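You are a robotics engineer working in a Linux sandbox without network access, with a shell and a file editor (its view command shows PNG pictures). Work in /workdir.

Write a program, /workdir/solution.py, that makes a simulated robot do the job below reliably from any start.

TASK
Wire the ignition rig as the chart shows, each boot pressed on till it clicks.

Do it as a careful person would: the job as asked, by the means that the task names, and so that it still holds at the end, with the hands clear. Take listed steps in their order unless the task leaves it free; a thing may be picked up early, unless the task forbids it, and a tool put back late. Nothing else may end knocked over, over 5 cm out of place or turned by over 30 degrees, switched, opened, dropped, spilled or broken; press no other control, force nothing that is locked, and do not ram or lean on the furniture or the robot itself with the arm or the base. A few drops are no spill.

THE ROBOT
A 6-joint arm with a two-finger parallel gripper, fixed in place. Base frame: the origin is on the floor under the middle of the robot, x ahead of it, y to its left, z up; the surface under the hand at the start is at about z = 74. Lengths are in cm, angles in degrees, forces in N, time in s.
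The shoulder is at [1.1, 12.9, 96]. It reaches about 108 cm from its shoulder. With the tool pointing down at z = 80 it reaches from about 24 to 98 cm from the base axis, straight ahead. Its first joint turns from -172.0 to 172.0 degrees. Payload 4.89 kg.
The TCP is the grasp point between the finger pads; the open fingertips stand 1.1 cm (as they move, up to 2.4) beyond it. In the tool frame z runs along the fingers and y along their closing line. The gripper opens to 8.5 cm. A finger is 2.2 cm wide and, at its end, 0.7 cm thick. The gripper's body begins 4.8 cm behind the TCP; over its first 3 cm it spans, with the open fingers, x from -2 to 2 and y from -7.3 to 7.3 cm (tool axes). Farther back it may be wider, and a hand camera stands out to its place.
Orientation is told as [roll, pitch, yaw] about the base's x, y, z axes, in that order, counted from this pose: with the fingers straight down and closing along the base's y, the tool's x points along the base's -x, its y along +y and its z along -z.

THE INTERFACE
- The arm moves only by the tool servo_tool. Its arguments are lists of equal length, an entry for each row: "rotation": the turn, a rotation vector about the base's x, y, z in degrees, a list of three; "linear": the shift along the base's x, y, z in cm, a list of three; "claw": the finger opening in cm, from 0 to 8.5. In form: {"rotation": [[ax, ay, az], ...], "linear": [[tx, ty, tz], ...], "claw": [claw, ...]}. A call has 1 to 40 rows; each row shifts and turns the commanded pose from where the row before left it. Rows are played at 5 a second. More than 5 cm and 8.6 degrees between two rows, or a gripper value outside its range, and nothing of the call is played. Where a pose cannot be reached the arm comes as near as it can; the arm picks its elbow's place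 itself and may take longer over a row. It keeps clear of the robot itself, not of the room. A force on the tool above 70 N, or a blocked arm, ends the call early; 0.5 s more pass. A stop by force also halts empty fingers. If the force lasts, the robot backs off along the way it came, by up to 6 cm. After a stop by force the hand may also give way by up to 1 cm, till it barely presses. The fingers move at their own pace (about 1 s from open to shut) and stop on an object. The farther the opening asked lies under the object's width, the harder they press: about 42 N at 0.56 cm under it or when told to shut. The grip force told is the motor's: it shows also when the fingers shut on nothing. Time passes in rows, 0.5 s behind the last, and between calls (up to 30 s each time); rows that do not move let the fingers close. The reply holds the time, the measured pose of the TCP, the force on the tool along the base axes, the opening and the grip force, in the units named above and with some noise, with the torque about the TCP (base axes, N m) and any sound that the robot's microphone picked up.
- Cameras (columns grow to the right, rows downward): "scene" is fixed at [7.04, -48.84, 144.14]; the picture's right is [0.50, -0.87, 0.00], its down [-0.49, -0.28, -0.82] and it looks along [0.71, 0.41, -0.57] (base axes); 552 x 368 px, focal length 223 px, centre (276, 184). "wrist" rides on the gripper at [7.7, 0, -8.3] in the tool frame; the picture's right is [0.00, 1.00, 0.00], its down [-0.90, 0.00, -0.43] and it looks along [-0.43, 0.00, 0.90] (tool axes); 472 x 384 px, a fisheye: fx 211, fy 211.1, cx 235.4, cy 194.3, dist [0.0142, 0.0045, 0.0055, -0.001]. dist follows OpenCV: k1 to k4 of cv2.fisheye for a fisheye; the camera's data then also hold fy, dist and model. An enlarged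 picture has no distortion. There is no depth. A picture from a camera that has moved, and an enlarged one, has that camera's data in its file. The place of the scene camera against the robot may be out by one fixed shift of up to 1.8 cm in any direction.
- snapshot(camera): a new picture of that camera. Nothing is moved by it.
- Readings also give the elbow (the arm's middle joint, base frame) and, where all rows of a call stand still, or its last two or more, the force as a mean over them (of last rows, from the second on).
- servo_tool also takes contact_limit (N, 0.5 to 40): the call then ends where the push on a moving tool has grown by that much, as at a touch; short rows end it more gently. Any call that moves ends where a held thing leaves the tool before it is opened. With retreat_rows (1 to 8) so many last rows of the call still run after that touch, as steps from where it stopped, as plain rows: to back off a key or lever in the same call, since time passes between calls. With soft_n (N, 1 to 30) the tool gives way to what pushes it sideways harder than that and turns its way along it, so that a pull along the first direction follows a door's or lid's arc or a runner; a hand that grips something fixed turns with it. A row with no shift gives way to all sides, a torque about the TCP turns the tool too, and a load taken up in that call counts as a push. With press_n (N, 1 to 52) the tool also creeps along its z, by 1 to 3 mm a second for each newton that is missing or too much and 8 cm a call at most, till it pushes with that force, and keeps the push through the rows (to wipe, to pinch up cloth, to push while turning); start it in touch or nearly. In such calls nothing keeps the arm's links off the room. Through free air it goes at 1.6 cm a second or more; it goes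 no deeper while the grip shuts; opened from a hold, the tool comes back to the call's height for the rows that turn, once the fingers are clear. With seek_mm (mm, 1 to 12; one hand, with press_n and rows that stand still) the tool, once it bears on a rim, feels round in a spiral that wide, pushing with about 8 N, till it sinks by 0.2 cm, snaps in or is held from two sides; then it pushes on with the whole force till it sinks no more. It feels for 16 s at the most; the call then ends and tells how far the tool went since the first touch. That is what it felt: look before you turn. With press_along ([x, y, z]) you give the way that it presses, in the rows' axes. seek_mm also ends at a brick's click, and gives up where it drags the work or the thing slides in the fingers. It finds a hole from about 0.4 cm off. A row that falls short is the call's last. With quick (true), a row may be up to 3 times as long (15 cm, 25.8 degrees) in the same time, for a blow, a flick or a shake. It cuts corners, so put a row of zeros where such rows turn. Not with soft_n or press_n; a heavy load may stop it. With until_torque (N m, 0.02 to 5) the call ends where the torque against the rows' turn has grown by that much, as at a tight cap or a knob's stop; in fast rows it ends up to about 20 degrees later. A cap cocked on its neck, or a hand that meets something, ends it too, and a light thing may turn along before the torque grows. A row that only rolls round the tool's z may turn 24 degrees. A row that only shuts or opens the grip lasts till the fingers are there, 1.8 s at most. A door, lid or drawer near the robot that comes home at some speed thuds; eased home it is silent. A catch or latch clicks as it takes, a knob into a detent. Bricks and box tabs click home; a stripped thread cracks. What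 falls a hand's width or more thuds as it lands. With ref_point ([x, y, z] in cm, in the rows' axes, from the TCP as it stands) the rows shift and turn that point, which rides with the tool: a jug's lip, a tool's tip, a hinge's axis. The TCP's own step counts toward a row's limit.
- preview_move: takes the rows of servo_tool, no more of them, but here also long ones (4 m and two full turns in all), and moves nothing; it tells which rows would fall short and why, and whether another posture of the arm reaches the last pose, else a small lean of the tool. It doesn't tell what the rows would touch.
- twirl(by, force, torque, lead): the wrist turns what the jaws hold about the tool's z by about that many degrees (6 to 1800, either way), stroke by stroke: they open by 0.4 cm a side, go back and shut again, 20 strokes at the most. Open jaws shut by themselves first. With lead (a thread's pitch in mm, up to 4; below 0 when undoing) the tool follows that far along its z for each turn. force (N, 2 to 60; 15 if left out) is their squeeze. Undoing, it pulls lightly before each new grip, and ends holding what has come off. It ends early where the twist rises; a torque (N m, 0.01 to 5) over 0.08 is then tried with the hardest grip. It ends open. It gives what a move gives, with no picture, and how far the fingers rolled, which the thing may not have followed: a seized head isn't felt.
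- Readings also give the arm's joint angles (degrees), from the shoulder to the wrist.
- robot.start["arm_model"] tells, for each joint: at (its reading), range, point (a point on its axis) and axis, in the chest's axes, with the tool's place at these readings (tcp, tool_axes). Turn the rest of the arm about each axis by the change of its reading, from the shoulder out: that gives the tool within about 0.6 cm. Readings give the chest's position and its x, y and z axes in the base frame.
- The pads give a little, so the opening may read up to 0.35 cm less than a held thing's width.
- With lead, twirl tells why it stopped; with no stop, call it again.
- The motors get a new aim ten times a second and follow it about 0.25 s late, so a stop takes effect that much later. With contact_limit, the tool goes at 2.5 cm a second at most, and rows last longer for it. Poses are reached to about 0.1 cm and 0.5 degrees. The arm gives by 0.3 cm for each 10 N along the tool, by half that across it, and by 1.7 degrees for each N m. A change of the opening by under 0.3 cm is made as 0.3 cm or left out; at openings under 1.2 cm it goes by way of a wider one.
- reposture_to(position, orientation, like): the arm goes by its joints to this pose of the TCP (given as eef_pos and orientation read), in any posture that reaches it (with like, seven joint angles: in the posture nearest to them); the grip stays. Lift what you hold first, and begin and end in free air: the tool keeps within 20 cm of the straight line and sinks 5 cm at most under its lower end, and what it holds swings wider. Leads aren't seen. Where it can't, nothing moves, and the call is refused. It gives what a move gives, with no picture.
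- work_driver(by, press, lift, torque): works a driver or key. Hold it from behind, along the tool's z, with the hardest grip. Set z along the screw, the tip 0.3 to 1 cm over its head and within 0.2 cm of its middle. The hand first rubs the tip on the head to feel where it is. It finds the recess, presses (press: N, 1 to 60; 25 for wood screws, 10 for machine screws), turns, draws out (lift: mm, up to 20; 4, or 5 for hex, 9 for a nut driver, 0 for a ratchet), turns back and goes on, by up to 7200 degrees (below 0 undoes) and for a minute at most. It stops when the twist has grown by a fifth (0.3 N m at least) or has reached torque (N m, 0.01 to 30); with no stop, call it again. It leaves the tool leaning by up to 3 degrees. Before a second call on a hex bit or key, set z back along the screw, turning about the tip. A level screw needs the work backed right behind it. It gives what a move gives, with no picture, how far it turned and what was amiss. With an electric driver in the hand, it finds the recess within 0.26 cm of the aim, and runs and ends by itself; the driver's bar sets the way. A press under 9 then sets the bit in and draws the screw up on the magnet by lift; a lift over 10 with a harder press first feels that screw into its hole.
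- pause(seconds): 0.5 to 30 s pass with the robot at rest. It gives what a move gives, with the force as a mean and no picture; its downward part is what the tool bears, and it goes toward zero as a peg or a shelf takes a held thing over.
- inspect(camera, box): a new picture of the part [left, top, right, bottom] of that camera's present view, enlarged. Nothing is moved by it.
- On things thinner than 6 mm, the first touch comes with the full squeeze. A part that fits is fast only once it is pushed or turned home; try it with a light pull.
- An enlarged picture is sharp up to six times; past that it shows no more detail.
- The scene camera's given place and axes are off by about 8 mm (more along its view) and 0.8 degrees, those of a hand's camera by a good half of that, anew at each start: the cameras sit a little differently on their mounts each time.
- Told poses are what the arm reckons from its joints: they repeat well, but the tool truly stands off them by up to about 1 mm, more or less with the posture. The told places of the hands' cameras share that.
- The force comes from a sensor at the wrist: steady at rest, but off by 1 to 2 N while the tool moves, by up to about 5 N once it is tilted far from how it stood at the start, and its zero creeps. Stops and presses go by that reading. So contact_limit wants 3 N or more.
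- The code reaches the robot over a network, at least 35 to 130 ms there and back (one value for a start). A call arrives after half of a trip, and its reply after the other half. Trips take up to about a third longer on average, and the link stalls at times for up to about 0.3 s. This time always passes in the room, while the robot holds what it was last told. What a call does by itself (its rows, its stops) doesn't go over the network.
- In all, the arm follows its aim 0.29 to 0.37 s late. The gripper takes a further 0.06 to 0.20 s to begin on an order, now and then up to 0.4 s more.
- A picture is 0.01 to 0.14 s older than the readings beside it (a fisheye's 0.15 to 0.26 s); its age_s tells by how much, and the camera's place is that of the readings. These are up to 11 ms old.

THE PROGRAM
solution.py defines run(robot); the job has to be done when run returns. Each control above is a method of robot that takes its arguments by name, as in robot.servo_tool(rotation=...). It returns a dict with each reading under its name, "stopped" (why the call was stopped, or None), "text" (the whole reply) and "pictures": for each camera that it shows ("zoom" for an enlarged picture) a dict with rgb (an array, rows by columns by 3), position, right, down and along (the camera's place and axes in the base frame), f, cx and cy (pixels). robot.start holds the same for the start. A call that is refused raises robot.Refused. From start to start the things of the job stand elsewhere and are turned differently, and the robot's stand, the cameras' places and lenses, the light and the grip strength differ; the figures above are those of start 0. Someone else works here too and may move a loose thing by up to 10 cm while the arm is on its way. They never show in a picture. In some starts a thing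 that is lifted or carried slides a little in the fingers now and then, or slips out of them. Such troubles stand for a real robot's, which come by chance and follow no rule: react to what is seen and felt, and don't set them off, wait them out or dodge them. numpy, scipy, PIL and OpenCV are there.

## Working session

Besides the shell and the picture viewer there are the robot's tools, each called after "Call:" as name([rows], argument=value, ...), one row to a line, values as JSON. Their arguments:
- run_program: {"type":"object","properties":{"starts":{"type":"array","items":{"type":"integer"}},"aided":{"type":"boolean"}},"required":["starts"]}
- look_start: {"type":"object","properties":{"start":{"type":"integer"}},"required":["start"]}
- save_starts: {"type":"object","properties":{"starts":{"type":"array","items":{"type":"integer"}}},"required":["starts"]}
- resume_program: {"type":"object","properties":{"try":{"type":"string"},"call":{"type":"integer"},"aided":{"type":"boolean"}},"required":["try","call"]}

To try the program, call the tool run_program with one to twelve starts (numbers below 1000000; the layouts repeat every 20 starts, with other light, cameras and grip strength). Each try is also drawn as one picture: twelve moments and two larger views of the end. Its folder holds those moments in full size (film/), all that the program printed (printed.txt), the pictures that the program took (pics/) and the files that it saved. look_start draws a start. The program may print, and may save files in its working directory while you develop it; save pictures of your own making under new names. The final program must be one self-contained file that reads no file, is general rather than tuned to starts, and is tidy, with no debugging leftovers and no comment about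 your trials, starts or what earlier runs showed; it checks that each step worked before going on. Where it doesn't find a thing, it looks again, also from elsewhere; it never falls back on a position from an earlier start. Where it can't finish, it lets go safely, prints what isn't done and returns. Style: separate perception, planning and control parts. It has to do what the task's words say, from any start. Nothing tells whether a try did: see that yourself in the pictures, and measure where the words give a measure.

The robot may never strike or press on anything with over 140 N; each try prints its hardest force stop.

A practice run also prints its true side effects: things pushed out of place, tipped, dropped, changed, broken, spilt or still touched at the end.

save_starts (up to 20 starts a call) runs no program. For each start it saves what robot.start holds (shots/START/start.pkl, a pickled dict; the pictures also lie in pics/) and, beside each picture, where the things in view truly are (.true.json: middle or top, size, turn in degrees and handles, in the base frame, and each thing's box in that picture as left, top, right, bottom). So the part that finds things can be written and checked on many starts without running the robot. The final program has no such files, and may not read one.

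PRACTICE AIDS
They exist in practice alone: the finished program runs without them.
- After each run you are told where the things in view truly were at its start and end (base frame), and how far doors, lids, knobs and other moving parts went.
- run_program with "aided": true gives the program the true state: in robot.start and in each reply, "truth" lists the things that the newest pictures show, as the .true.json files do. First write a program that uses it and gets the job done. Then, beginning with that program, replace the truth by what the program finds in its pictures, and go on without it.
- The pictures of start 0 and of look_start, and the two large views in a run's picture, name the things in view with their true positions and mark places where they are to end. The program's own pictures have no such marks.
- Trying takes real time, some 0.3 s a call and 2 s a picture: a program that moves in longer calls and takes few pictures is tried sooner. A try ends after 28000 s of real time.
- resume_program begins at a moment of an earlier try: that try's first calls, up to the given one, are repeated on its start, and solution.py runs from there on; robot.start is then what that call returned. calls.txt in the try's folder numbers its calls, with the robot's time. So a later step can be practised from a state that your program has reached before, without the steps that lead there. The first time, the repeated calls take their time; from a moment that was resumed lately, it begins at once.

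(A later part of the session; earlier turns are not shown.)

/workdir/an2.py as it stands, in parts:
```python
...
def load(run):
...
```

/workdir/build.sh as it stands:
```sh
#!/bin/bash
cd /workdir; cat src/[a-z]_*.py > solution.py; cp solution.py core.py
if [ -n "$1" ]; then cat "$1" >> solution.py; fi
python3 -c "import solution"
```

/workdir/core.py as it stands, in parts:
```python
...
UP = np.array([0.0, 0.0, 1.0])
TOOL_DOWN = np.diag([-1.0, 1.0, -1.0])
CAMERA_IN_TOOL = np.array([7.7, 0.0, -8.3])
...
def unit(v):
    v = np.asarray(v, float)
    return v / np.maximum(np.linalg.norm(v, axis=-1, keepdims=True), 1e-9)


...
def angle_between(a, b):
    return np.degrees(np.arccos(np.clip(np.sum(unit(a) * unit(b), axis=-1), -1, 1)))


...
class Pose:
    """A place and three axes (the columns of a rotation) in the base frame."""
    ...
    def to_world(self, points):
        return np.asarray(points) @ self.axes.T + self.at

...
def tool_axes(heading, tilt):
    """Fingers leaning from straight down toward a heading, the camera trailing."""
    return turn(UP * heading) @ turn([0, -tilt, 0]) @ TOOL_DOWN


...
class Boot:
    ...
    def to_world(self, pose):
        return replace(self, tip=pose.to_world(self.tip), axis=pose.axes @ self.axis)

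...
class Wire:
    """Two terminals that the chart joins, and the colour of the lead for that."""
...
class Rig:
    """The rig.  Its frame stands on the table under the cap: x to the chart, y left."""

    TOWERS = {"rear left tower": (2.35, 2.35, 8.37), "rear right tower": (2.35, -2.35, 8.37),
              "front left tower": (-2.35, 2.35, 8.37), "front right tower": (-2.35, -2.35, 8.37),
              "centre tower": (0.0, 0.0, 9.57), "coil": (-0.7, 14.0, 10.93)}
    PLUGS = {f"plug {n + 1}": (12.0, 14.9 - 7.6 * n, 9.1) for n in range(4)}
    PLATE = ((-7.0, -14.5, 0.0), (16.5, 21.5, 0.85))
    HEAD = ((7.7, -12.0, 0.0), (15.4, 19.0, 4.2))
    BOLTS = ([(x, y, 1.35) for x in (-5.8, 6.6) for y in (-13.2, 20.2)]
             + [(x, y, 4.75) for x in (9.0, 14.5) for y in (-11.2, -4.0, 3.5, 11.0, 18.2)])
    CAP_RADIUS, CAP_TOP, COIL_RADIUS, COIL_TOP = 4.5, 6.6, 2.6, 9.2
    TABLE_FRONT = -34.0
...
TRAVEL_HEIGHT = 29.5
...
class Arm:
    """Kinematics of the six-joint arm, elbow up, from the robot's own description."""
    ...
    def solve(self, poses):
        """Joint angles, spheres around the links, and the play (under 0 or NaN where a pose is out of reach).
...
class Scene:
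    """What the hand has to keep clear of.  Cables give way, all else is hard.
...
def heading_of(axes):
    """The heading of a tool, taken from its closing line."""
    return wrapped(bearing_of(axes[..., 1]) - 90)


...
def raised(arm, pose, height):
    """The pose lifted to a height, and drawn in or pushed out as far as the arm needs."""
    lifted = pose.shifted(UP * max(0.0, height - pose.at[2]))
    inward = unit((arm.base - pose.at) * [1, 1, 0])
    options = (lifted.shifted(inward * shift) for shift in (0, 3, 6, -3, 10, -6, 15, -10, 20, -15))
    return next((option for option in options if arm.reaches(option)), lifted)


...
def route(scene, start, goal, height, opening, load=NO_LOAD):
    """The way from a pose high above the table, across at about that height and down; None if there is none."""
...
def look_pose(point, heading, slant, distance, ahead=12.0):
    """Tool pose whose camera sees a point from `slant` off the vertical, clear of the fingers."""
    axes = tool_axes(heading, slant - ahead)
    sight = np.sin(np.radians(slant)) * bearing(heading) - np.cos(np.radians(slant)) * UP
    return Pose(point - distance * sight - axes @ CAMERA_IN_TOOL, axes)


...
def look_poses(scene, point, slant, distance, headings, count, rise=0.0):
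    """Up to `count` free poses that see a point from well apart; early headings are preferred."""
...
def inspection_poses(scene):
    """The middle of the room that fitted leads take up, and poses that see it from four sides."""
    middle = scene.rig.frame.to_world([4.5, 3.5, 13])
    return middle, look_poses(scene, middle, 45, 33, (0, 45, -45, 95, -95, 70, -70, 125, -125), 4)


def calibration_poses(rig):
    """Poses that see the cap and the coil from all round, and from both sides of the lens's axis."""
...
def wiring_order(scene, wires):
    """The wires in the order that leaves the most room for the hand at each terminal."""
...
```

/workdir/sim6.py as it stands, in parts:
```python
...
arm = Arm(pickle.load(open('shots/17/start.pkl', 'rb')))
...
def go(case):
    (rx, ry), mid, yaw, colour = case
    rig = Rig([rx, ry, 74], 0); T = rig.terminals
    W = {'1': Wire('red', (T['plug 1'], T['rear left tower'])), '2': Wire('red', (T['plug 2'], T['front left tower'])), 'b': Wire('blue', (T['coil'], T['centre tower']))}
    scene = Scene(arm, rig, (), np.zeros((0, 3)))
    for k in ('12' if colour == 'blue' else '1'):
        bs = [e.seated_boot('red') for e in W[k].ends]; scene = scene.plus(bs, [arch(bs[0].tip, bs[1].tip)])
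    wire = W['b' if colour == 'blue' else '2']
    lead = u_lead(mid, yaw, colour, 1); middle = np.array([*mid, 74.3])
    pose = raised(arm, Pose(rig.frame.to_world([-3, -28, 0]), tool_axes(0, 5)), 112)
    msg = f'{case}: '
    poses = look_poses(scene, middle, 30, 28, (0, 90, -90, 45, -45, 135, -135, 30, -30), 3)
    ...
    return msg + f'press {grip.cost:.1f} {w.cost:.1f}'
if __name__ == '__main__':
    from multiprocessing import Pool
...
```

```bash
cd /workdir && cat > sim8.py <<'EOF'
from sim6 import *
def go(case):
    rig = Rig([*case, 74], 0); scene = Scene(arm, rig, (), np.zeros((0, 3))); T = rig.terminals
    pose, msg = Pose(np.array([62., -8, 114]), TOOL_DOWN), f'{case} '
    def chain(name, poses):
        nonlocal pose, msg
        msg += f' {name}:'
        for p in poses:
            ok = route(scene, pose, p, TRAVEL_HEIGHT, 8.5 if name in 'cal chart' else 3.0); msg += '.' if ok else 'X'
            if ok: pose = p
    chain('cal', list(filter(arm.reaches, calibration_poses(rig)[1])))
    chain('chart', [look_pose(rig.chart.to_world([0, 16, 0]), h, s, d, ahead=25) for h, s, d in ((0, 55, 40), (15, 45, 36), (-15, 60, 46))])
    chain('over', [raised(arm, Pose(rig.frame.to_world([x, y, 0]), tool_axes(0, 5)), 112) for x, y in ((-3, 35), (-3, -28), (16, 42), (16, -35), (-20, 3))])
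    for sw in (0, 15, -15, 30, -30):
        chain('insp', inspection_poses(replace(scene, swerve=sw))[1])
    for t in ('plug 1', 'plug 4', 'coil'):
        for dx, dy in ((-5, 0), (0, 5), (0, -5)):
            chain('f', look_poses(scene, T[t].top + [dx, dy, -3], 55, 28, (0, 50, -50, 90, -90, 25, -25, 125, -125), 3, rise=7))
    wires = [Wire('red', (T[a], T[b])) for a, b in (('plug 1', 'rear left tower'), ('plug 2', 'front left tower'), ('plug 3', 'rear right tower'), ('plug 4', 'front right tower'))] + [Wire('blue', (T['coil'], T['centre tower']))]
    return msg + ' ' + ''.join(w.ends[0].name[-1] for w in wiring_order(scene, wires))
if __name__ == '__main__':
    from multiprocessing import Pool
    for s in Pool(2).imap(go, list(product((51.7, 56.7, 61.7, 71.7), (-23.5, -13.5, -3.5)))): print(s, flush=True)
EOF
timeout 570 python3 sim8.py
```

```text
(51.7, -23.5)  cal:...... chart:... over:..... insp:.... insp:.... insp:.... insp:.... insp:.... f:... f:... f:... f:... f:... f:... f:... f:... f:... 12l34
(51.7, -13.5)  cal:...... chart:... over:..... insp:.... insp:.... insp:.... insp:.... insp:.... f:... f:... f:... f:... f:... f:... f:... f:... f:... 12l34
(51.7, -3.5)  cal:...... chart:... over:..... insp:.... insp:.... insp:.... insp:.... insp:.... f:... f:... f:... f:... f:... f:... f:... f:... f:... 12l34
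(56.7, -23.5)  cal:...... chart:... over:..... insp:.... insp:.... insp:.... insp:.... insp:.... f:... f:... f:... f:... f:... f:... f:... f:... f:... 12l34
(56.7, -13.5)  cal:...... chart:... over:..... insp:.... insp:.... insp:.... insp:.... insp:.... f:... f:... f:... f:... f:... f:... f:... f:... f:... 12l34
(56.7, -3.5)  cal:...... chart:... over:..... insp:.... insp:.... insp:.... insp:.... insp:.... f:... f:... f:... f:... f:... f:... f:... f:... f:... 12l34
(61.7, -23.5)  cal:...... chart:... over:..... insp:.... insp:.... insp:.... insp:.... insp:.... f:... f:... f:... f:... f:... f:... f:... f:... f:... 12l34
(61.7, -13.5)  cal:...... chart:... over:..... insp:.... insp:.... insp:.... insp:.... insp:.... f:... f:... f:... f:... f:... f:... f:... f:... f:... 12l34
(61.7, -3.5)  cal:...... chart:... over:..... insp:.... insp:.... insp:.... insp:.... insp:.... f:... f:... f:... f:... f:... f:... f:... f:... f:... 12l34
(71.7, -23.5)  cal:...... chart:... over:..... insp:.... insp:.... insp:.... insp:.... insp:.... f:... f:... f:... f:... f:... f:... f:... f:... f:... 12l34
(71.7, -13.5)  cal:...... chart:... over:..... insp:.... insp:.... insp:.... insp:.... insp:.... f:... f:... f:... f:... f:... f:... f:... f:... f:... 12l34
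(71.7, -3.5)  cal:...... chart:... over:..... insp:.... insp:.... insp:.... insp:.... insp:.... f:... f:... f:... f:... f:... f:... f:... f:... f:... 12l34
```

```bash
cd /workdir && ./build.sh && awk 'length>120{print FILENAME":"FNR}' solution.py; grep -c "TRIES_PER_WIRE = 7" solution.py; tail -3 solution.py; cp solution.py final_v2.py
```

```text
1
        print("Not done: no lead is fitted.")
    for wire in job.unfinished():
        print(f"Not done: {wire}.")
```

Call:
run_program(starts=[137,109,112,113,104,105], aided=false)

```text
start 137: the program ran to its end; ended at 1165 s after 446 calls; force stops 0; side effects: none; picture: runs/036_start137/film.png
truly, at the start (base frame, cm): blue coil lead middle [35.6, 20.9, 74.4]; short tower boot middle [35.4, 11.8, 74.9], turned -67.0 degrees; short tower boot middle [39.7, 12.7, 74.9], turned -97.0 degrees; red plug lead middle [57.8, 27.6, 74.4]; short tower boot middle [58.0, 18.3, 74.9], turned -70.0 degrees; long plug boot middle [62.1, 19.9, 74.8], turned -75.0 degrees; red plug lead middle [72.1, 28.7, 74.4]; short tower boot middle [67.6, 20.6, 74.9], turned -100.0 degrees; long plug boot middle [71.9, 19.9, 74.8], turned -106.0 degrees; red plug lead middle [42.0, -34.7, 74.4]; short tower boot middle [46.2, -26.4, 74.9], turned -126.0 degrees; long plug boot middle [49.3, -29.6, 74.8], turned -79.0 degrees; red plug lead middle [65.9, -35.5, 74.4]; short tower boot middle [64.9, -26.3, 74.9], turned -92.0 degrees; long plug boot middle [69.2, -27.3, 74.8], turned -46.0 degrees
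truly, at the end (base frame, cm): blue coil lead middle [57.0, -2.4, 92.4]; short tower boot middle [56.7, -8.5, 83.8], turned 6.0 degrees; short tower boot middle [56.0, 5.5, 85.2], turned 150.0 degrees; red plug lead middle [61.6, -2.4, 90.9]; short tower boot middle [54.4, -6.1, 82.6], turned -31.0 degrees; long plug boot middle [68.7, -1.3, 83.3], turned -91.0 degrees; red plug lead middle [61.5, -13.2, 91.1]; short tower boot middle [54.4, -10.9, 82.6], turned -106.0 degrees; long plug boot middle [68.7, -16.5, 83.3], turned -91.0 degrees; red plug lead middle [62.6, 0.0, 90.9]; short tower boot middle [59.1, -6.1, 82.6], turned 8.0 degrees; long plug boot middle [68.6, 6.3, 83.3], turned -106.0 degrees; red plug lead middle [64.3, -12.2, 89.5]; short tower boot middle [59.1, -10.9, 82.6], turned -69.0 degrees; long plug boot middle [68.7, -8.8, 83.3], turned 59.0 degrees

start 109: the program ran to its end; ended at 1443 s after 560 calls; force stops 0; side effects: none; picture: runs/036_start109/film.png
truly, at the start (base frame, cm): blue coil lead middle [51.9, 5.6, 74.4]; short tower boot middle [50.1, -3.3, 74.9], turned -77.0 degrees; short tower boot middle [54.5, -3.2, 74.9], turned -107.0 degrees; red plug lead middle [72.8, 14.2, 74.4]; short tower boot middle [69.6, 5.4, 74.9], turned -91.0 degrees; long plug boot middle [74.0, 5.4, 74.8], turned -97.0 degrees; red plug lead middle [88.8, 9.7, 74.4]; short tower boot middle [85.1, 1.1, 74.9], turned -94.0 degrees; long plug boot middle [89.5, 0.9, 74.8], turned -100.0 degrees; red plug lead middle [64.6, -50.2, 74.4]; short tower boot middle [66.6, -41.1, 74.9], turned -111.0 degrees; long plug boot middle [70.4, -43.5, 74.8], turned -65.0 degrees; red plug lead middle [86.3, -48.3, 74.4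]; short tower boot middle [81.3, -40.5, 74.9], turned -66.0 degrees; long plug boot middle [85.6, -39.4, 74.8], turned -20.0 degrees
truly, at the end (base frame, cm): blue coil lead middle [67.3, -17.0, 92.8]; short tower boot middle [66.0, -9.5, 85.2], turned 120.0 degrees; short tower boot middle [66.7, -23.5, 83.8], turned -171.0 degrees; red plug lead middle [72.2, -18.6, 90.9]; short tower boot middle [64.4, -21.2, 82.6], turned -56.0 degrees; long plug boot middle [78.7, -16.2, 83.3], turned -106.0 degrees; red plug lead middle [71.5, -28.2, 91.1]; short tower boot middle [64.4, -25.8, 82.6], turned -118.0 degrees; long plug boot middle [78.7, -31.5, 83.3], turned -106.0 degrees; red plug lead middle [73.1, -15.5, 90.7]; short tower boot middle [69.1, -21.1, 82.6], turned 8.0 degrees; long plug boot middle [78.7, -8.6, 83.3], turned -106.0 degrees; red plug lead middle [74.3, -27.4, 89.3]; short tower boot middle [69.1, -25.9, 82.6], turned -71.0 degrees; long plug boot middle [78.7, -23.9, 83.3], turned 74.0 degrees
Trying again: the boot sits badly in the fingers.

start 112: the program ran to its end; ended at 1266 s after 500 calls; force stops 0; side effects: none; picture: runs/036_start112/film.png
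truly, at the start (base frame, cm): blue coil lead middle [60.2, 22.5, 74.4]; short tower boot middle [54.4, 15.4, 74.9], turned -105.0 degrees; short tower boot middle [58.4, 13.6, 74.9], turned -134.0 degrees; red plug lead middle [70.2, 26.6, 74.4]; short tower boot middle [70.9, 17.3, 74.9], turned -67.0 degrees; long plug boot middle [75.0, 19.1, 74.8], turned -73.0 degrees; red plug lead middle [85.2, 21.1, 74.4]; short tower boot middle [85.5, 11.7, 74.9], turned -69.0 degrees; long plug boot middle [89.6, 13.4, 74.8], turned -75.0 degrees; red plug lead middle [51.2, -40.6, 74.4]; short tower boot middle [53.0, -31.6, 74.9], turned -110.0 degrees; long plug boot middle [56.8, -33.8, 74.8], turned -64.0 degrees; red plug lead middle [70.9, -39.1, 74.4]; short tower boot middle [70.7, -29.9, 74.9], turned -97.0 degrees; long plug boot middle [74.9, -31.2, 74.8], turned -51.0 degrees
truly, at the end (base frame, cm): blue coil lead middle [67.4, -6.9, 92.7]; short tower boot middle [66.0, 0.5, 85.2], turned 116.0 degrees; short tower boot middle [66.7, -13.5, 83.8], turned -164.0 degrees; red plug lead middle [71.7, -7.4, 90.9]; short tower boot middle [64.4, -11.1, 82.6], turned -61.0 degrees; long plug boot middle [78.7, -6.2, 83.3], turned -119.0 degrees; red plug lead middle [71.6, -18.0, 91.1]; short tower boot middle [64.4, -15.8, 82.6], turned -130.0 degrees; long plug boot middle [78.7, -21.4, 83.3], turned -87.0 degrees; red plug lead middle [72.6, -4.7, 90.8]; short tower boot middle [69.1, -11.1, 82.6], turned 8.0 degrees; long plug boot middle [78.7, 1.5, 83.3], turned -104.0 degrees; red plug lead middle [74.2, -16.9, 89.8]; short tower boot middle [69.1, -15.8, 82.6], turned -73.0 degrees; long plug boot middle [78.7, -13.8, 83.3], turned 75.0 degrees

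start 113: the program ran to its end; ended at 1221 s after 475 calls; force stops 0; side effects: none; picture: runs/036_start113/film.png
truly, at the start (base frame, cm): blue coil lead middle [50.1, 33.1, 74.4]; short tower boot middle [46.3, 24.8, 74.9], turned -91.0 degrees; short tower boot middle [50.6, 24.0, 74.9], turned -120.0 degrees; red plug lead middle [66.0, 32.8, 74.4]; short tower boot middle [61.1, 24.8, 74.9], turned -103.0 degrees; long plug boot middle [65.5, 23.9, 74.8], turned -108.0 degrees; red plug lead middle [84.6, 32.3, 74.4]; short tower boot middle [82.4, 23.2, 74.9], turned -85.0 degrees; long plug boot middle [86.8, 23.7, 74.8], turned -91.0 degrees; red plug lead middle [49.9, -29.7, 74.4]; short tower boot middle [46.8, -20.9, 74.9], turned -79.0 degrees; long plug boot middle [51.3, -20.9, 74.8], turned -33.0 degrees; red plug lead middle [72.6, -33.8, 74.4]; short tower boot middle [71.2, -24.6, 74.9], turned -90.0 degrees; long plug boot middle [75.5, -25.4, 74.8], turned -43.0 degrees
truly, at the end (base frame, cm): blue coil lead middle [62.8, 2.7, 92.1]; short tower boot middle [61.7, -3.5, 83.8], turned -1.0 degrees; short tower boot middle [61.0, 10.5, 85.2], turned 150.0 degrees; red plug lead middle [68.3, 5.5, 91.0]; short tower boot middle [64.1, -1.1, 82.6], turned -103.0 degrees; long plug boot middle [73.7, 11.3, 83.3], turned -60.0 degrees; red plug lead middle [66.7, -8.0, 91.1]; short tower boot middle [59.4, -5.8, 82.6], turned -121.0 degrees; long plug boot middle [73.7, -11.5, 83.3], turned -89.0 degrees; red plug lead middle [69.1, -6.9, 89.6]; short tower boot middle [64.1, -5.9, 82.7], turned -76.0 degrees; long plug boot middle [73.7, -3.8, 83.3], turned 60.0 degrees; red plug lead middle [66.0, 1.3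, 90.7]; short tower boot middle [59.4, -1.2, 82.6], turned -41.0 degrees; long plug boot middle [73.6, 3.7, 83.3], turned 73.0 degrees

start 104: the program ran to its end; ended at 1253 s after 491 calls; force stops 0; side effects: none; picture: runs/036_start104/film.png
truly, at the start (base frame, cm): blue coil lead middle [60.3, 12.9, 74.4]; short tower boot middle [59.8, 3.8, 74.9], turned -69.0 degrees; short tower boot middle [64.1, 4.6, 74.9], turned -98.0 degrees; red plug lead middle [80.4, 17.9, 74.4]; short tower boot middle [74.3, 10.8, 74.9], turned -112.0 degrees; long plug boot middle [78.4, 9.2, 74.8], turned -118.0 degrees; red plug lead middle [97.0, 15.3, 74.4]; short tower boot middle [90.3, 8.8, 74.9], turned -117.0 degrees; long plug boot middle [94.3, 6.8, 74.8], turned -123.0 degrees; red plug lead middle [60.3, -45.4, 74.4]; short tower boot middle [56.7, -36.9, 74.9], turned -76.0 degrees; long plug boot middle [61.1, -36.6, 74.8], turned -29.0 degrees; red plug lead middle [90.2, -48.3, 74.4]; short tower boot middle [87.9, -39.3, 74.9], turned -84.0 degrees; long plug boot middle [92.3, -39.7, 74.8], turned -38.0 degrees
truly, at the end (base frame, cm): blue coil lead middle [72.3, -12.1, 92.4]; short tower boot middle [71.7, -18.5, 83.8], turned -2.0 degrees; short tower boot middle [71.0, -4.5, 85.2], turned -151.0 degrees; red plug lead middle [76.6, -12.3, 90.9]; short tower boot middle [69.4, -16.1, 82.6], turned -34.0 degrees; long plug boot middle [83.7, -11.3, 83.3], turned -91.0 degrees; red plug lead middle [78.6, -19.6, 91.6]; short tower boot middle [74.1, -20.8, 82.6], turned -82.0 degrees; long plug boot middle [83.7, -18.9, 83.3], turned -91.0 degrees; red plug lead middle [77.6, -9.9, 90.8]; short tower boot middle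 [74.1, -16.1, 82.6], turned 8.0 degrees; long plug boot middle [83.7, -3.6, 83.3], turned -104.0 degrees; red plug lead middle [76.4, -23.5, 90.8]; short tower boot middle [69.4, -20.8, 82.6], turned -42.0 degrees; long plug boot middle [83.6, -26.4, 83.3], turned 13.0 degrees

start 105: the program ran to its end; ended at 1177 s after 464 calls; force stops 0; side effects: none; picture: runs/036_start105/film.png
truly, at the start (base frame, cm): blue coil lead middle [42.2, 11.5, 74.4]; short tower boot middle [37.3, 3.8, 74.9], turned -98.0 degrees; short tower boot middle [41.5, 2.4, 74.9], turned -127.0 degrees; red plug lead middle [63.0, 20.5, 74.4]; short tower boot middle [58.0, 12.6, 74.9], turned -104.0 degrees; long plug boot middle [62.3, 11.6, 74.8], turned -110.0 degrees; red plug lead middle [79.6, 12.1, 74.4]; short tower boot middle [73.2, 5.2, 74.9], turned -114.0 degrees; long plug boot middle [77.3, 3.5, 74.8], turned -120.0 degrees; red plug lead middle [46.8, -48.4, 74.4]; short tower boot middle [43.5, -39.8, 74.9], turned -78.0 degrees; long plug boot middle [47.9, -39.6, 74.8], turned -31.0 degrees; red plug lead middle [60.8, -48.0, 74.4]; short tower boot middle [60.7, -38.7, 74.9], turned -98.0 degrees; long plug boot middle [64.9, -40.1, 74.8], turned -52.0 degrees
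truly, at the end (base frame, cm): blue coil lead middle [57.2, -12.0, 92.8]; short tower boot middle [56.0, -4.5, 85.2], turned 120.0 degrees; short tower boot middle [56.7, -18.5, 83.8], turned 180.0 degrees; red plug lead middle [63.3, -9.4, 91.0]; short tower boot middle [59.1, -16.1, 82.6], turned -94.0 degrees; long plug boot middle [68.7, -3.6, 83.3], turned -62.0 degrees; red plug lead middle [61.6, -23.0, 91.1]; short tower boot middle [54.4, -20.8, 82.6], turned -123.0 degrees; long plug boot middle [68.7, -26.4, 83.3], turned -91.0 degrees; red plug lead middle [60.9, -13.3, 90.8]; short tower boot middle [54.4, -16.1, 82.6], turned -44.0 degrees; long plug boot middle [68.6, -11.2, 83.3], turned 75.0 degrees; red plug lead middle [63.4, -21.4, 90.5]; short tower boot middle [59.1, -20.8, 82.6], turned -69.0 degrees; long plug boot middle [68.7, -18.8, 83.3], turned 61.0 degrees
```

```bash
cd /workdir && python3 - <<'EOF'
import glob, json, cv2, numpy as np
run='runs/036_start109'
fs=sorted(glob.glob(run+'/pics/*zoom.png'))
sel=[f for f in fs if json.load(open(f[:-3]+'json'))['position'][2]<100]
ims=[]
for f in sel:
    im=cv2.resize(cv2.imread(f),(200,200)); cv2.putText(im,f.split('/')[-1][:3],(3,14),0,0.5,(0,255,255),1); ims.append(im)
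while len(ims)%8: ims.append(np.zeros((200,200,3),np.uint8))
cv2.imwrite('m1.png',np.vstack([np.hstack(ims[i:i+8]) for i in range(0,len(ims),8)]))
a=cv2.resize(cv2.imread(fs[6]),(500,500)); bs=[cv2.resize(cv2.imread(f),(500,500)) for f in fs[-3:-1]]
cv2.imwrite('m2.png',np.hstack([a]+bs))
EOF
```

```text
(no output)
```

View /workdir/m1.png

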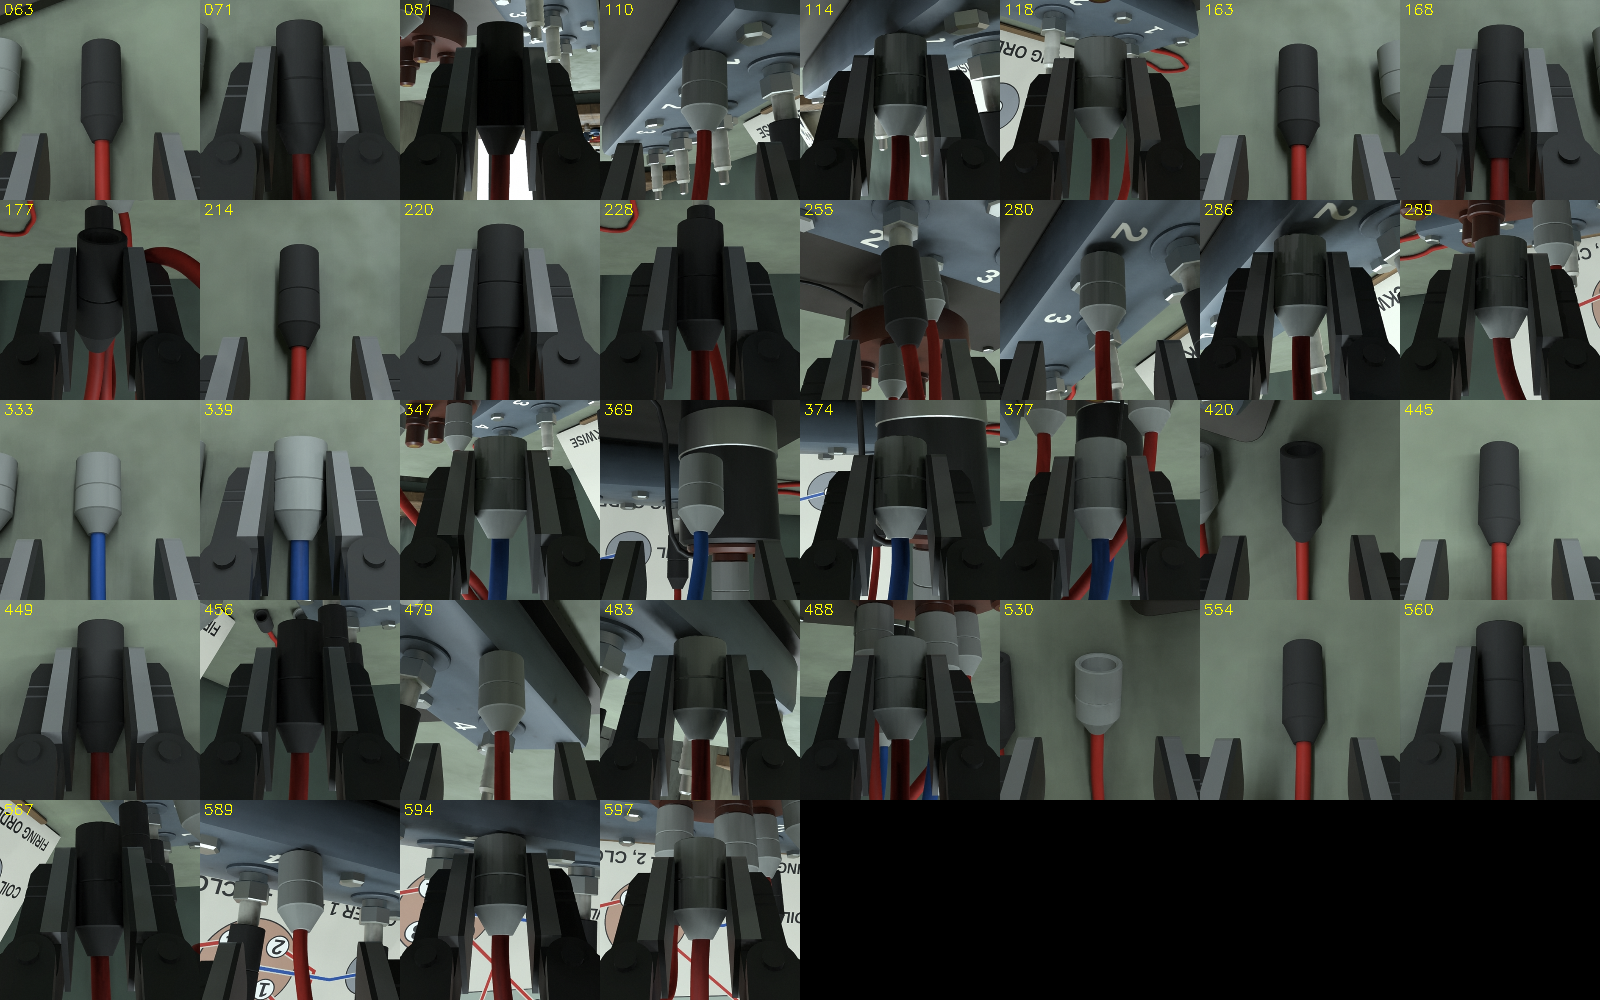

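View /workdir/m2.png

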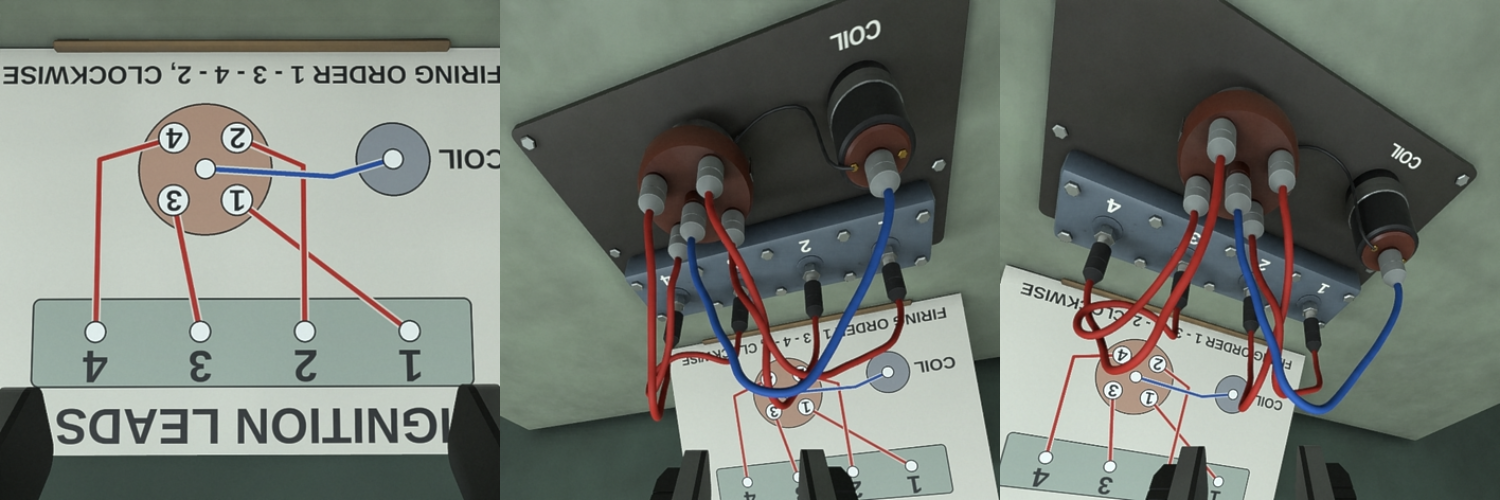

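Call:
run_program(starts=[121,122,123,126,128,130,131], aided=false)

```text
start 121: the program ran to its end; ended at 1367 s after 522 calls; force stops 0; side effects: none; picture: runs/037_start121/film.png
truly, at the start (base frame, cm): blue coil lead middle [64.7, 23.9, 74.4]; short tower boot middle [58.7, 16.9, 74.9], turned -69.0 degrees; short tower boot middle [62.5, 15.2, 74.9], turned -122.0 degrees; red plug lead middle [76.9, 23.4, 74.8]; short tower boot middle [76.0, 14.2, 75.5], turned -87.0 degrees; long plug boot middle [73.7, 15.3, 74.9], turned -50.0 degrees; red plug lead middle [82.7, 26.6, 74.4]; short tower boot middle [76.1, 20.1, 74.9], turned 52.0 degrees; long plug boot middle [80.0, 18.1, 74.8], turned -116.0 degrees; red plug lead middle [63.1, -41.2, 74.4]; short tower boot middle [64.3, -32.0, 74.9], turned -106.0 degrees; long plug boot middle [68.2, -34.0, 74.8], turned -60.0 degrees; red plug lead middle [77.9, -37.0, 74.4]; short tower boot middle [74.0, -28.7, 74.9], turned -73.0 degrees; long plug boot middle [78.4, -28.2, 74.8], turned -27.0 degrees
truly, at the end (base frame, cm): blue coil lead middle [66.9, -1.9, 92.6]; short tower boot middle [66.7, -8.5, 83.8], turned -7.0 degrees; short tower boot middle [66.0, 5.5, 85.2], turned -119.0 degrees; red plug lead middle [73.1, -11.0, 90.8]; short tower boot middle [69.1, -10.8, 82.6], turned -64.0 degrees; long plug boot middle [78.7, -8.8, 83.3], turned 75.0 degrees; red plug lead middle [71.6, -13.4, 91.1]; short tower boot middle [64.4, -10.8, 82.6], turned -132.0 degrees; long plug boot middle [78.7, -16.5, 83.3], turned -90.0 degrees; red plug lead middle [74.0, 0.0, 91.0]; short tower boot middle [69.1, -6.1, 82.6], turned 5.0 degrees; long plug boot middle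 [78.7, 6.5, 83.3], turned -106.0 degrees; red plug lead middle [71.5, -4.1, 90.8]; short tower boot middle [64.4, -6.1, 82.6], turned -27.0 degrees; long plug boot middle [78.7, -1.2, 83.3], turned 89.0 degrees

start 122: the program ran to its end; ended at 1234 s after 491 calls; force stops 0; side effects: none; picture: runs/037_start122/film.png
truly, at the start (base frame, cm): blue coil lead middle [56.3, 23.2, 74.4]; short tower boot middle [50.5, 16.2, 74.9], turned -105.0 degrees; short tower boot middle [54.5, 14.3, 74.9], turned -135.0 degrees; red plug lead middle [72.8, 37.1, 74.8]; short tower boot middle [68.5, 29.4, 75.1], turned 175.0 degrees; long plug boot middle [72.4, 28.8, 74.8], turned -177.0 degrees; red plug lead middle [79.9, 30.8, 74.4]; short tower boot middle [80.0, 21.6, 74.9], turned -84.0 degrees; long plug boot middle [83.7, 22.7, 74.8], turned -81.0 degrees; red plug lead middle [54.1, -23.3, 74.4]; short tower boot middle [53.2, -14.1, 74.9], turned -93.0 degrees; long plug boot middle [57.5, -15.1, 74.8], turned -47.0 degrees; red plug lead middle [78.7, -29.8, 74.4]; short tower boot middle [73.1, -22.4, 74.9], turned -62.0 degrees; long plug boot middle [77.3, -21.0, 74.8], turned -15.0 degrees
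truly, at the end (base frame, cm): blue coil lead middle [66.9, 3.0, 92.6]; short tower boot middle [66.7, -3.5, 83.8], turned -11.0 degrees; short tower boot middle [66.0, 10.5, 85.2], turned -120.0 degrees; red plug lead middle [73.4, 5.2, 91.0]; short tower boot middle [69.0, -1.1, 82.6], turned 40.0 degrees; long plug boot middle [78.7, 11.4, 83.3], turned -46.0 degrees; red plug lead middle [71.6, -8.0, 91.1]; short tower boot middle [64.4, -5.9, 82.6], turned -113.0 degrees; long plug boot middle [78.7, -11.4, 83.3], turned -89.0 degrees; red plug lead middle [71.3, 1.1, 90.8]; short tower boot middle [64.4, -1.2, 82.6], turned -35.0 degrees; long plug boot middle [78.7, 3.7, 83.3], turned 91.0 degrees; red plug lead middle [74.1, -6.9, 89.9]; short tower boot middle [69.1, -5.9, 82.6], turned -75.0 degrees; long plug boot middle [78.7, -3.8, 83.3], turned 74.0 degrees

start 123: the program ran to its end; ended at 1246 s after 482 calls; force stops 0; side effects: none; picture: runs/037_start123/film.png
truly, at the start (base frame, cm): blue coil lead middle [44.1, 1.5, 74.4]; short tower boot middle [40.0, -6.6, 74.9], turned -42.0 degrees; short tower boot middle [44.3, -7.6, 74.9], turned -118.0 degrees; red plug lead middle [46.9, 8.3, 75.0]; short tower boot middle [52.8, 1.6, 75.0], turned 58.0 degrees; long plug boot middle [53.6, 3.4, 74.9], turned -24.0 degrees; red plug lead middle [72.1, 10.5, 74.4]; short tower boot middle [68.3, 2.0, 74.9], turned -95.0 degrees; long plug boot middle [72.7, 1.7, 74.8], turned -101.0 degrees; red plug lead middle [50.8, -49.5, 74.4]; short tower boot middle [43.7, -43.5, 74.9], turned -49.0 degrees; long plug boot middle [47.6, -41.2, 74.8], turned -3.0 degrees; red plug lead middle [70.4, -52.6, 74.4]; short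 tower boot middle [64.1, -45.9, 74.9], turned -55.0 degrees; long plug boot middle [68.1, -44.0, 74.8], turned -9.0 degrees
truly, at the end (base frame, cm): blue coil lead middle [57.3, -17.1, 92.4]; short tower boot middle [56.7, -23.5, 83.8], turned -11.0 degrees; short tower boot middle [56.0, -9.5, 85.2], turned -150.0 degrees; red plug lead middle [63.2, -25.8, 90.8]; short tower boot middle [59.1, -25.8, 82.6], turned -78.0 degrees; long plug boot middle [68.7, -23.8, 83.3], turned 60.0 degrees; red plug lead middle [61.5, -28.3, 91.1]; short tower boot middle [54.4, -25.8, 82.6], turned -104.0 degrees; long plug boot middle [68.7, -31.4, 83.3], turned -89.0 degrees; red plug lead middle [63.8, -15.0, 91.0]; short tower boot middle [59.1, -21.1, 82.6], turned 9.0 degrees; long plug boot middle [68.7, -8.6, 83.3], turned -105.0 degrees; red plug lead middle [61.4, -18.9, 90.8]; short tower boot middle [54.4, -21.1, 82.6], turned -30.0 degrees; long plug boot middle [68.7, -16.2, 83.3], turned 92.0 degrees

start 126: the program ran to its end; ended at 683 s after 285 calls; force stops 0; side effects: none; picture: runs/037_start126/film.png
truly, at the start (base frame, cm): blue coil lead middle [61.3, 18.8, 74.4]; short tower boot middle [58.3, 10.1, 74.9], turned -85.0 degrees; short tower boot middle [62.7, 9.8, 74.9], turned -114.0 degrees; red plug lead middle [76.6, 28.2, 74.4]; short tower boot middle [72.6, 19.8, 74.9], turned -97.0 degrees; long plug boot middle [77.0, 19.3, 74.8], turned -103.0 degrees; red plug lead middle [93.1, 22.1, 74.4]; short tower boot middle [90.4, 13.2, 74.9], turned -88.0 degrees; long plug boot middle [94.8, 13.4, 74.8], turned -94.0 degrees; red plug lead middle [73.4, -40.5, 74.4]; short tower boot middle [69.9,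 -31.9, 74.9], turned -76.0 degrees; long plug boot middle [74.3, -31.7, 74.8], turned -30.0 degrees; red plug lead middle [88.4, -23.3, 74.7]; long plug boot middle [94.1, -16.6, 74.8], turned -66.0 degrees
truly, at the end (base frame, cm): blue coil lead middle [67.2, 2.4, 91.4]; short tower boot middle [71.0, 5.5, 85.2], turned 119.0 degrees; short tower boot middle [67.2, 2.6, 81.0], turned 120.0 degrees; red plug lead middle [78.1, 0.1, 91.0]; short tower boot middle [74.1, -6.1, 82.6], turned 23.0 degrees; long plug boot middle [83.6, 6.3, 83.3], turned -104.0 degrees; red plug lead middle [93.1, 22.1, 74.4]; short tower boot middle [90.4, 13.2, 74.9], turned -88.0 degrees; long plug boot middle [94.8, 13.4, 74.8], turned -94.0 degrees; red plug lead middle [76.0, -3.5, 90.8]; short tower boot middle [69.3, -6.1, 82.6], turned -15.0 degrees; long plug boot middle [83.7, -1.3, 83.3], turned 88.0 degrees; red plug lead middle [88.4, -23.3, 74.7]; short tower boot middle [90.3, -14.2, 74.9], turned -120.0 degrees; long plug boot middle [94.1, -16.6, 74.8], turned -66.0 degrees
Trying again: there is no clear way for the hand.
Trying again: there is no clear way for the hand.
Trying again: there is no clear way for the hand.
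Trying again: there is no clear way for the hand.
Trying again: there is no clear way for the hand.
Trying again: there is no clear way for the hand.
Trying again: there is no clear way for the hand.
Trying again: there is no clear way for the hand.
Trying again: there is no clear way for the hand.
Trying again: there is no clear way for the hand.
Trying again: there is no clear way for the hand.
Trying again: there is no clear way for the hand.
Trying again: there is no clear way for the hand.
Trying again: there is no clear way for the hand.
Trying again: there is no clear way for the hand.
Trying again: there is no clear way for the hand.
Trying again: there is no clear way for the hand.
Trying again: there is no clear way for the hand.
Trying again: there is no clear way for the hand.
Trying again: there is no clear way for the hand.
Trying again: there is no clear way for the hand.
Not done: the blue lead from the coil to the centre tower.
Not done: the red lead from the plug 3 to the rear right tower.
Not done: the red lead from the plug 4 to the front right tower.

start 128: the program ran to its end; ended at 1157 s after 471 calls; force stops 0; side effects: none; picture: runs/037_start128/film.png
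truly, at the start (base frame, cm): blue coil lead middle [65.7, 33.7, 74.8]; short tower boot middle [60.2, 26.3, 75.0], turned -30.0 degrees; short tower boot middle [66.1, 24.3, 75.0], turned -26.0 degrees; red plug lead middle [67.6, 32.5, 74.6]; short tower boot middle [71.2, 23.6, 74.9], turned -159.0 degrees; long plug boot middle [75.5, 28.1, 74.9], turned -90.0 degrees; red plug lead middle [83.7, 37.0, 74.4]; short tower boot middle [80.9, 28.1, 74.9], turned -88.0 degrees; long plug boot middle [85.4, 28.2, 74.8], turned -94.0 degrees; red plug lead middle [67.1, -33.7, 74.4]; short tower boot middle [64.0, -25.0, 74.9], turned -80.0 degrees; long plug boot middle [68.5, -25.0, 74.8], turned -33.0 degrees; red plug lead middle [79.4, -35.0, 74.4]; short tower boot middle [78.2, -25.9, 74.9], turned -91.0 degrees; long plug boot middle [82.6, -26.8, 74.8], turned -45.0 degrees
truly, at the end (base frame, cm): blue coil lead middle [71.8, 3.1, 92.7]; short tower boot middle [71.7, -3.5, 83.8], turned -6.0 degrees; short tower boot middle [71.0, 10.5, 85.2], turned -107.0 degrees; red plug lead middle [78.6, -4.6, 91.6]; short tower boot middle [74.0, -5.8, 82.6], turned -84.0 degrees; long plug boot middle [83.7, -3.9, 83.3], turned -91.0 degrees; red plug lead middle [76.6, -8.0, 91.1]; short tower boot middle [69.4, -5.8, 82.6], turned -131.0 degrees; long plug boot middle [83.7, -11.5, 83.3], turned -89.0 degrees; red plug lead middle [76.5, 0.9, 90.8]; short tower boot middle [69.4, -1.2, 82.6], turned -17.0 degrees; long plug boot middle [83.7, 3.7, 83.3], turned 88.0 degrees; red plug lead middle [78.9, 5.2, 91.0]; short tower boot middle [74.1, -1.1, 82.6], turned 13.0 degrees; long plug boot middle [83.6, 11.4, 83.3], turned -59.0 degrees

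start 130: the program ran to its end; ended at 1297 s after 494 calls; force stops 0; side effects: none; picture: runs/037_start130/film.png
truly, at the start (base frame, cm): blue coil lead middle [50.7, 19.5, 74.5]; short tower boot middle [44.4, 13.8, 74.9], turned 85.0 degrees; short tower boot middle [47.8, 11.1, 74.9], turned 20.0 degrees; red plug lead middle [57.8, 31.4, 74.4]; short tower boot middle [55.7, 22.3, 74.9], turned 2.0 degrees; long plug boot middle [60.1, 22.8, 74.8], turned -89.0 degrees; red plug lead middle [83.5, 32.7, 74.4]; short tower boot middle [76.5, 26.4, 74.9], turned -119.0 degrees; long plug boot middle [80.4, 24.3, 74.8], turned -125.0 degrees; red plug lead middle [49.4, -20.8, 74.4]; short tower boot middle [49.1, -11.6, 74.9], turned -97.0 degrees; long plug boot middle [53.3, -12.9, 74.8], turned -50.0 degrees; red plug lead middle [80.3, -31.3, 74.4]; short tower boot middle [77.7, -22.4, 74.9], turned -83.0 degrees; long plug boot middle [82.2, -22.7, 74.8], turned -36.0 degrees
truly, at the end (base frame, cm): blue coil lead middle [61.8, 2.4, 92.6]; short tower boot middle [61.7, -3.5, 83.8], turned -10.0 degrees; short tower boot middle [61.0, 10.5, 85.2], turned -120.0 degrees; red plug lead middle [68.6, -4.7, 91.6]; short tower boot middle [64.1, -5.8, 82.6], turned -70.0 degrees; long plug boot middle [73.7, -3.9, 83.3], turned -74.0 degrees; red plug lead middle [66.6, -8.0, 91.1]; short tower boot middle [59.4, -5.8, 82.6], turned -131.0 degrees; long plug boot middle [73.7, -11.4, 83.3], turned -90.0 degrees; red plug lead middle [68.9, 5.0, 91.0]; short tower boot middle [64.1, -1.1, 82.6], turned 5.0 degrees; long plug boot middle [73.7, 11.4, 83.3], turned -105.0 degrees; red plug lead middle [66.5, 1.0, 90.8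]; short tower boot middle [59.4, -1.1, 82.6], turned -27.0 degrees; long plug boot middle [73.7, 3.8, 83.3], turned 93.0 degrees

start 131: the program ran to its end; ended at 1383 s after 541 calls; force stops 0; side effects: none; picture: runs/037_start131/film.png
truly, at the start (base frame, cm): blue coil lead middle [55.4, 2.4, 74.4]; short tower boot middle [56.1, -6.7, 74.9], turned -61.0 degrees; short tower boot middle [60.2, -5.3, 74.9], turned -91.0 degrees; red plug lead middle [74.9, 11.7, 74.4]; short tower boot middle [71.6, 2.9, 74.9], turned -92.0 degrees; long plug boot middle [76.0, 2.8, 74.8], turned -98.0 degrees; red plug lead middle [84.3, 11.6, 74.4]; short tower boot middle [83.1, 2.4, 74.9], turned -79.0 degrees; long plug boot middle [87.4, 3.3, 74.8], turned -85.0 degrees; red plug lead middle [71.9, -56.9, 74.4]; short tower boot middle [70.9, -47.7, 74.9], turned -93.0 degrees; long plug boot middle [75.2, -48.7, 74.8], turned -46.0 degrees; red plug lead middle [81.4, -48.9, 74.4]; short tower boot middle [83.4, -39.9, 74.9], turned -111.0 degrees; long plug boot middle [87.2, -42.2, 74.8], turned -64.0 degrees
truly, at the end (base frame, cm): blue coil lead middle [72.3, -17.0, 92.8]; short tower boot middle [71.0, -9.5, 85.2], turned 120.0 degrees; short tower boot middle [71.7, -23.5, 83.8], turned -170.0 degrees; red plug lead middle [76.7, -17.9, 90.9]; short tower boot middle [69.4, -21.1, 82.6], turned -67.0 degrees; long plug boot middle [83.7, -16.2, 83.3], turned -135.0 degrees; red plug lead middle [77.4, -15.0, 90.9]; short tower boot middle [74.1, -21.1, 82.6], turned 10.0 degrees; long plug boot middle [83.6, -8.7, 83.3], turned -106.0 degrees; red plug lead middle [78.5, -26.9, 90.5]; short tower boot middle [74.1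, -25.8, 82.6], turned -88.0 degrees; long plug boot middle [83.7, -23.8, 83.3], turned 88.0 degrees; red plug lead middle [76.5, -28.2, 90.6]; short tower boot middle [69.4, -25.8, 82.6], turned -18.0 degrees; long plug boot middle [83.6, -31.4, 83.3], turned 30.0 degrees
```

```bash
cd /workdir && sed -n 235,285p runs/037_start126/calls.txt | awk '{printf "%s:%s:%s  ", $1,$2,substr($4,1,5)}'; echo; cat > poses.py <<'EOF'
import glob, json, sys, pickle
from core import *
arm = Arm(pickle.load(open('shots/17/start.pkl', 'rb')))
cam = np.column_stack([[0, 1, 0], unit([-0.9, 0, -0.43]), unit([-0.43, 0, 0.9])])
for f in sorted(glob.glob(sys.argv[1] + '/pics/*zoom.json') + glob.glob(sys.argv[1] + '/pics/*wrist.json'))[int(sys.argv[2]):int(sys.argv[3]) if len(sys.argv) > 3 else None]:
    d = json.load(open(f)); axes = np.column_stack([d['right'], d['down'], d['along']]) @ cam.T
    p = Pose(np.array(d['position']) - axes @ CAMERA_IN_TOOL, axes); J, _, play = arm.solve([p])
    print(f.split('/')[-1][:8], p.at.round(1), 'h', heading_of(axes).round(0), 'tilt', angle_between(axes[:, 2], -UP).round(0), J.round(0), play.round(1))
EOF
python3 poses.py runs/037_start126 -10
```

```text
235:573.3:servo  236:574.4:pause  237:574.4:inspe  238:580.4:servo  239:583.9:servo  240:593.6:servo  241:594.7:pause  242:594.7:inspe  243:597.7:servo  244:598.8:servo  245:599.9:servo  246:601.8:servo  247:602.8:pause  248:602.9:inspe  249:613.4:servo  250:615.1:servo  251:618.6:servo  252:627.9:servo  253:633.3:servo  254:634.4:pause  255:634.4:inspe  256:636.5:servo  257:637.6:servo  258:638.7:servo  259:639.8:pause  260:645.0:servo  261:646.7:servo  262:649.6:servo  263:655.1:servo  264:656.4:servo  265:657.6:pause  266:658.8:pause  267:660.1:pause  268:661.4:pause  269:662.7:pause  270:664.0:pause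  271:665.3:pause  272:666.6:pause  273:667.8:pause  274:669.1:pause  275:670.4:pause  276:671.6:pause  277:672.9:pause  278:674.2:pause  279:675.4:pause  280:676.7:pause  281:678.0:pause  282:679.2:pause  283:680.5:pause  284:681.8:pause  285:683.0:pause  
256_zoom [ 66.8 -13.1 107.5] h 41.0 tilt 33.0 [[-37.   8.  99. 115.  58. -76.]] [32.3]
259_zoom [ 76.3 -17.5 107.5] h 91.0 tilt 33.0 [[ -34.   40.   46.   66.   63. -129.]] [31.9]
262_wris [ 68.7  26.4 111.9] h -0.0 tilt 5.0 [[12. 22. 69. 95. 91. 12.]] [24.5]
265_wris [ 68.5 -36.6 111.8] h 0.0 tilt 5.0 [[-42.  29.  59.  91.  87. -42.]] [32.4]
269_zoom [ 58.1  27.9 103.5] h -72.0 tilt 18.0 [[ 23.  16.  90. 104. 108.  94.]] [19.7]
272_zoom [ 51.6  15.2 103.5] h 18.0 tilt 18.0 [[ -1. -11. 122. 129.  84. -18.]] [20.2]
275_zoom [ 64.4   8.7 103.5] h 108.0 tilt 18.0 [[ -11.   15.   88.   94.   75. -121.]] [31.8]
281_zoom [58.6 15.3 79.5] h 86.0 tilt 52.0 [[ 20.  40.  98. 110. 136. -54.]] [10.4]
287_zoom [58.3 11.4 76.5] h 86.0 tilt 52.0 [[ 17.  42. 102. 119. 138. -58.]] [8.8]
295_zoom [70.2  6.8 89.8] h -60.0 tilt 39.0 [[  7.  30. 105. 151. 125.  61.]] [7.1]
```

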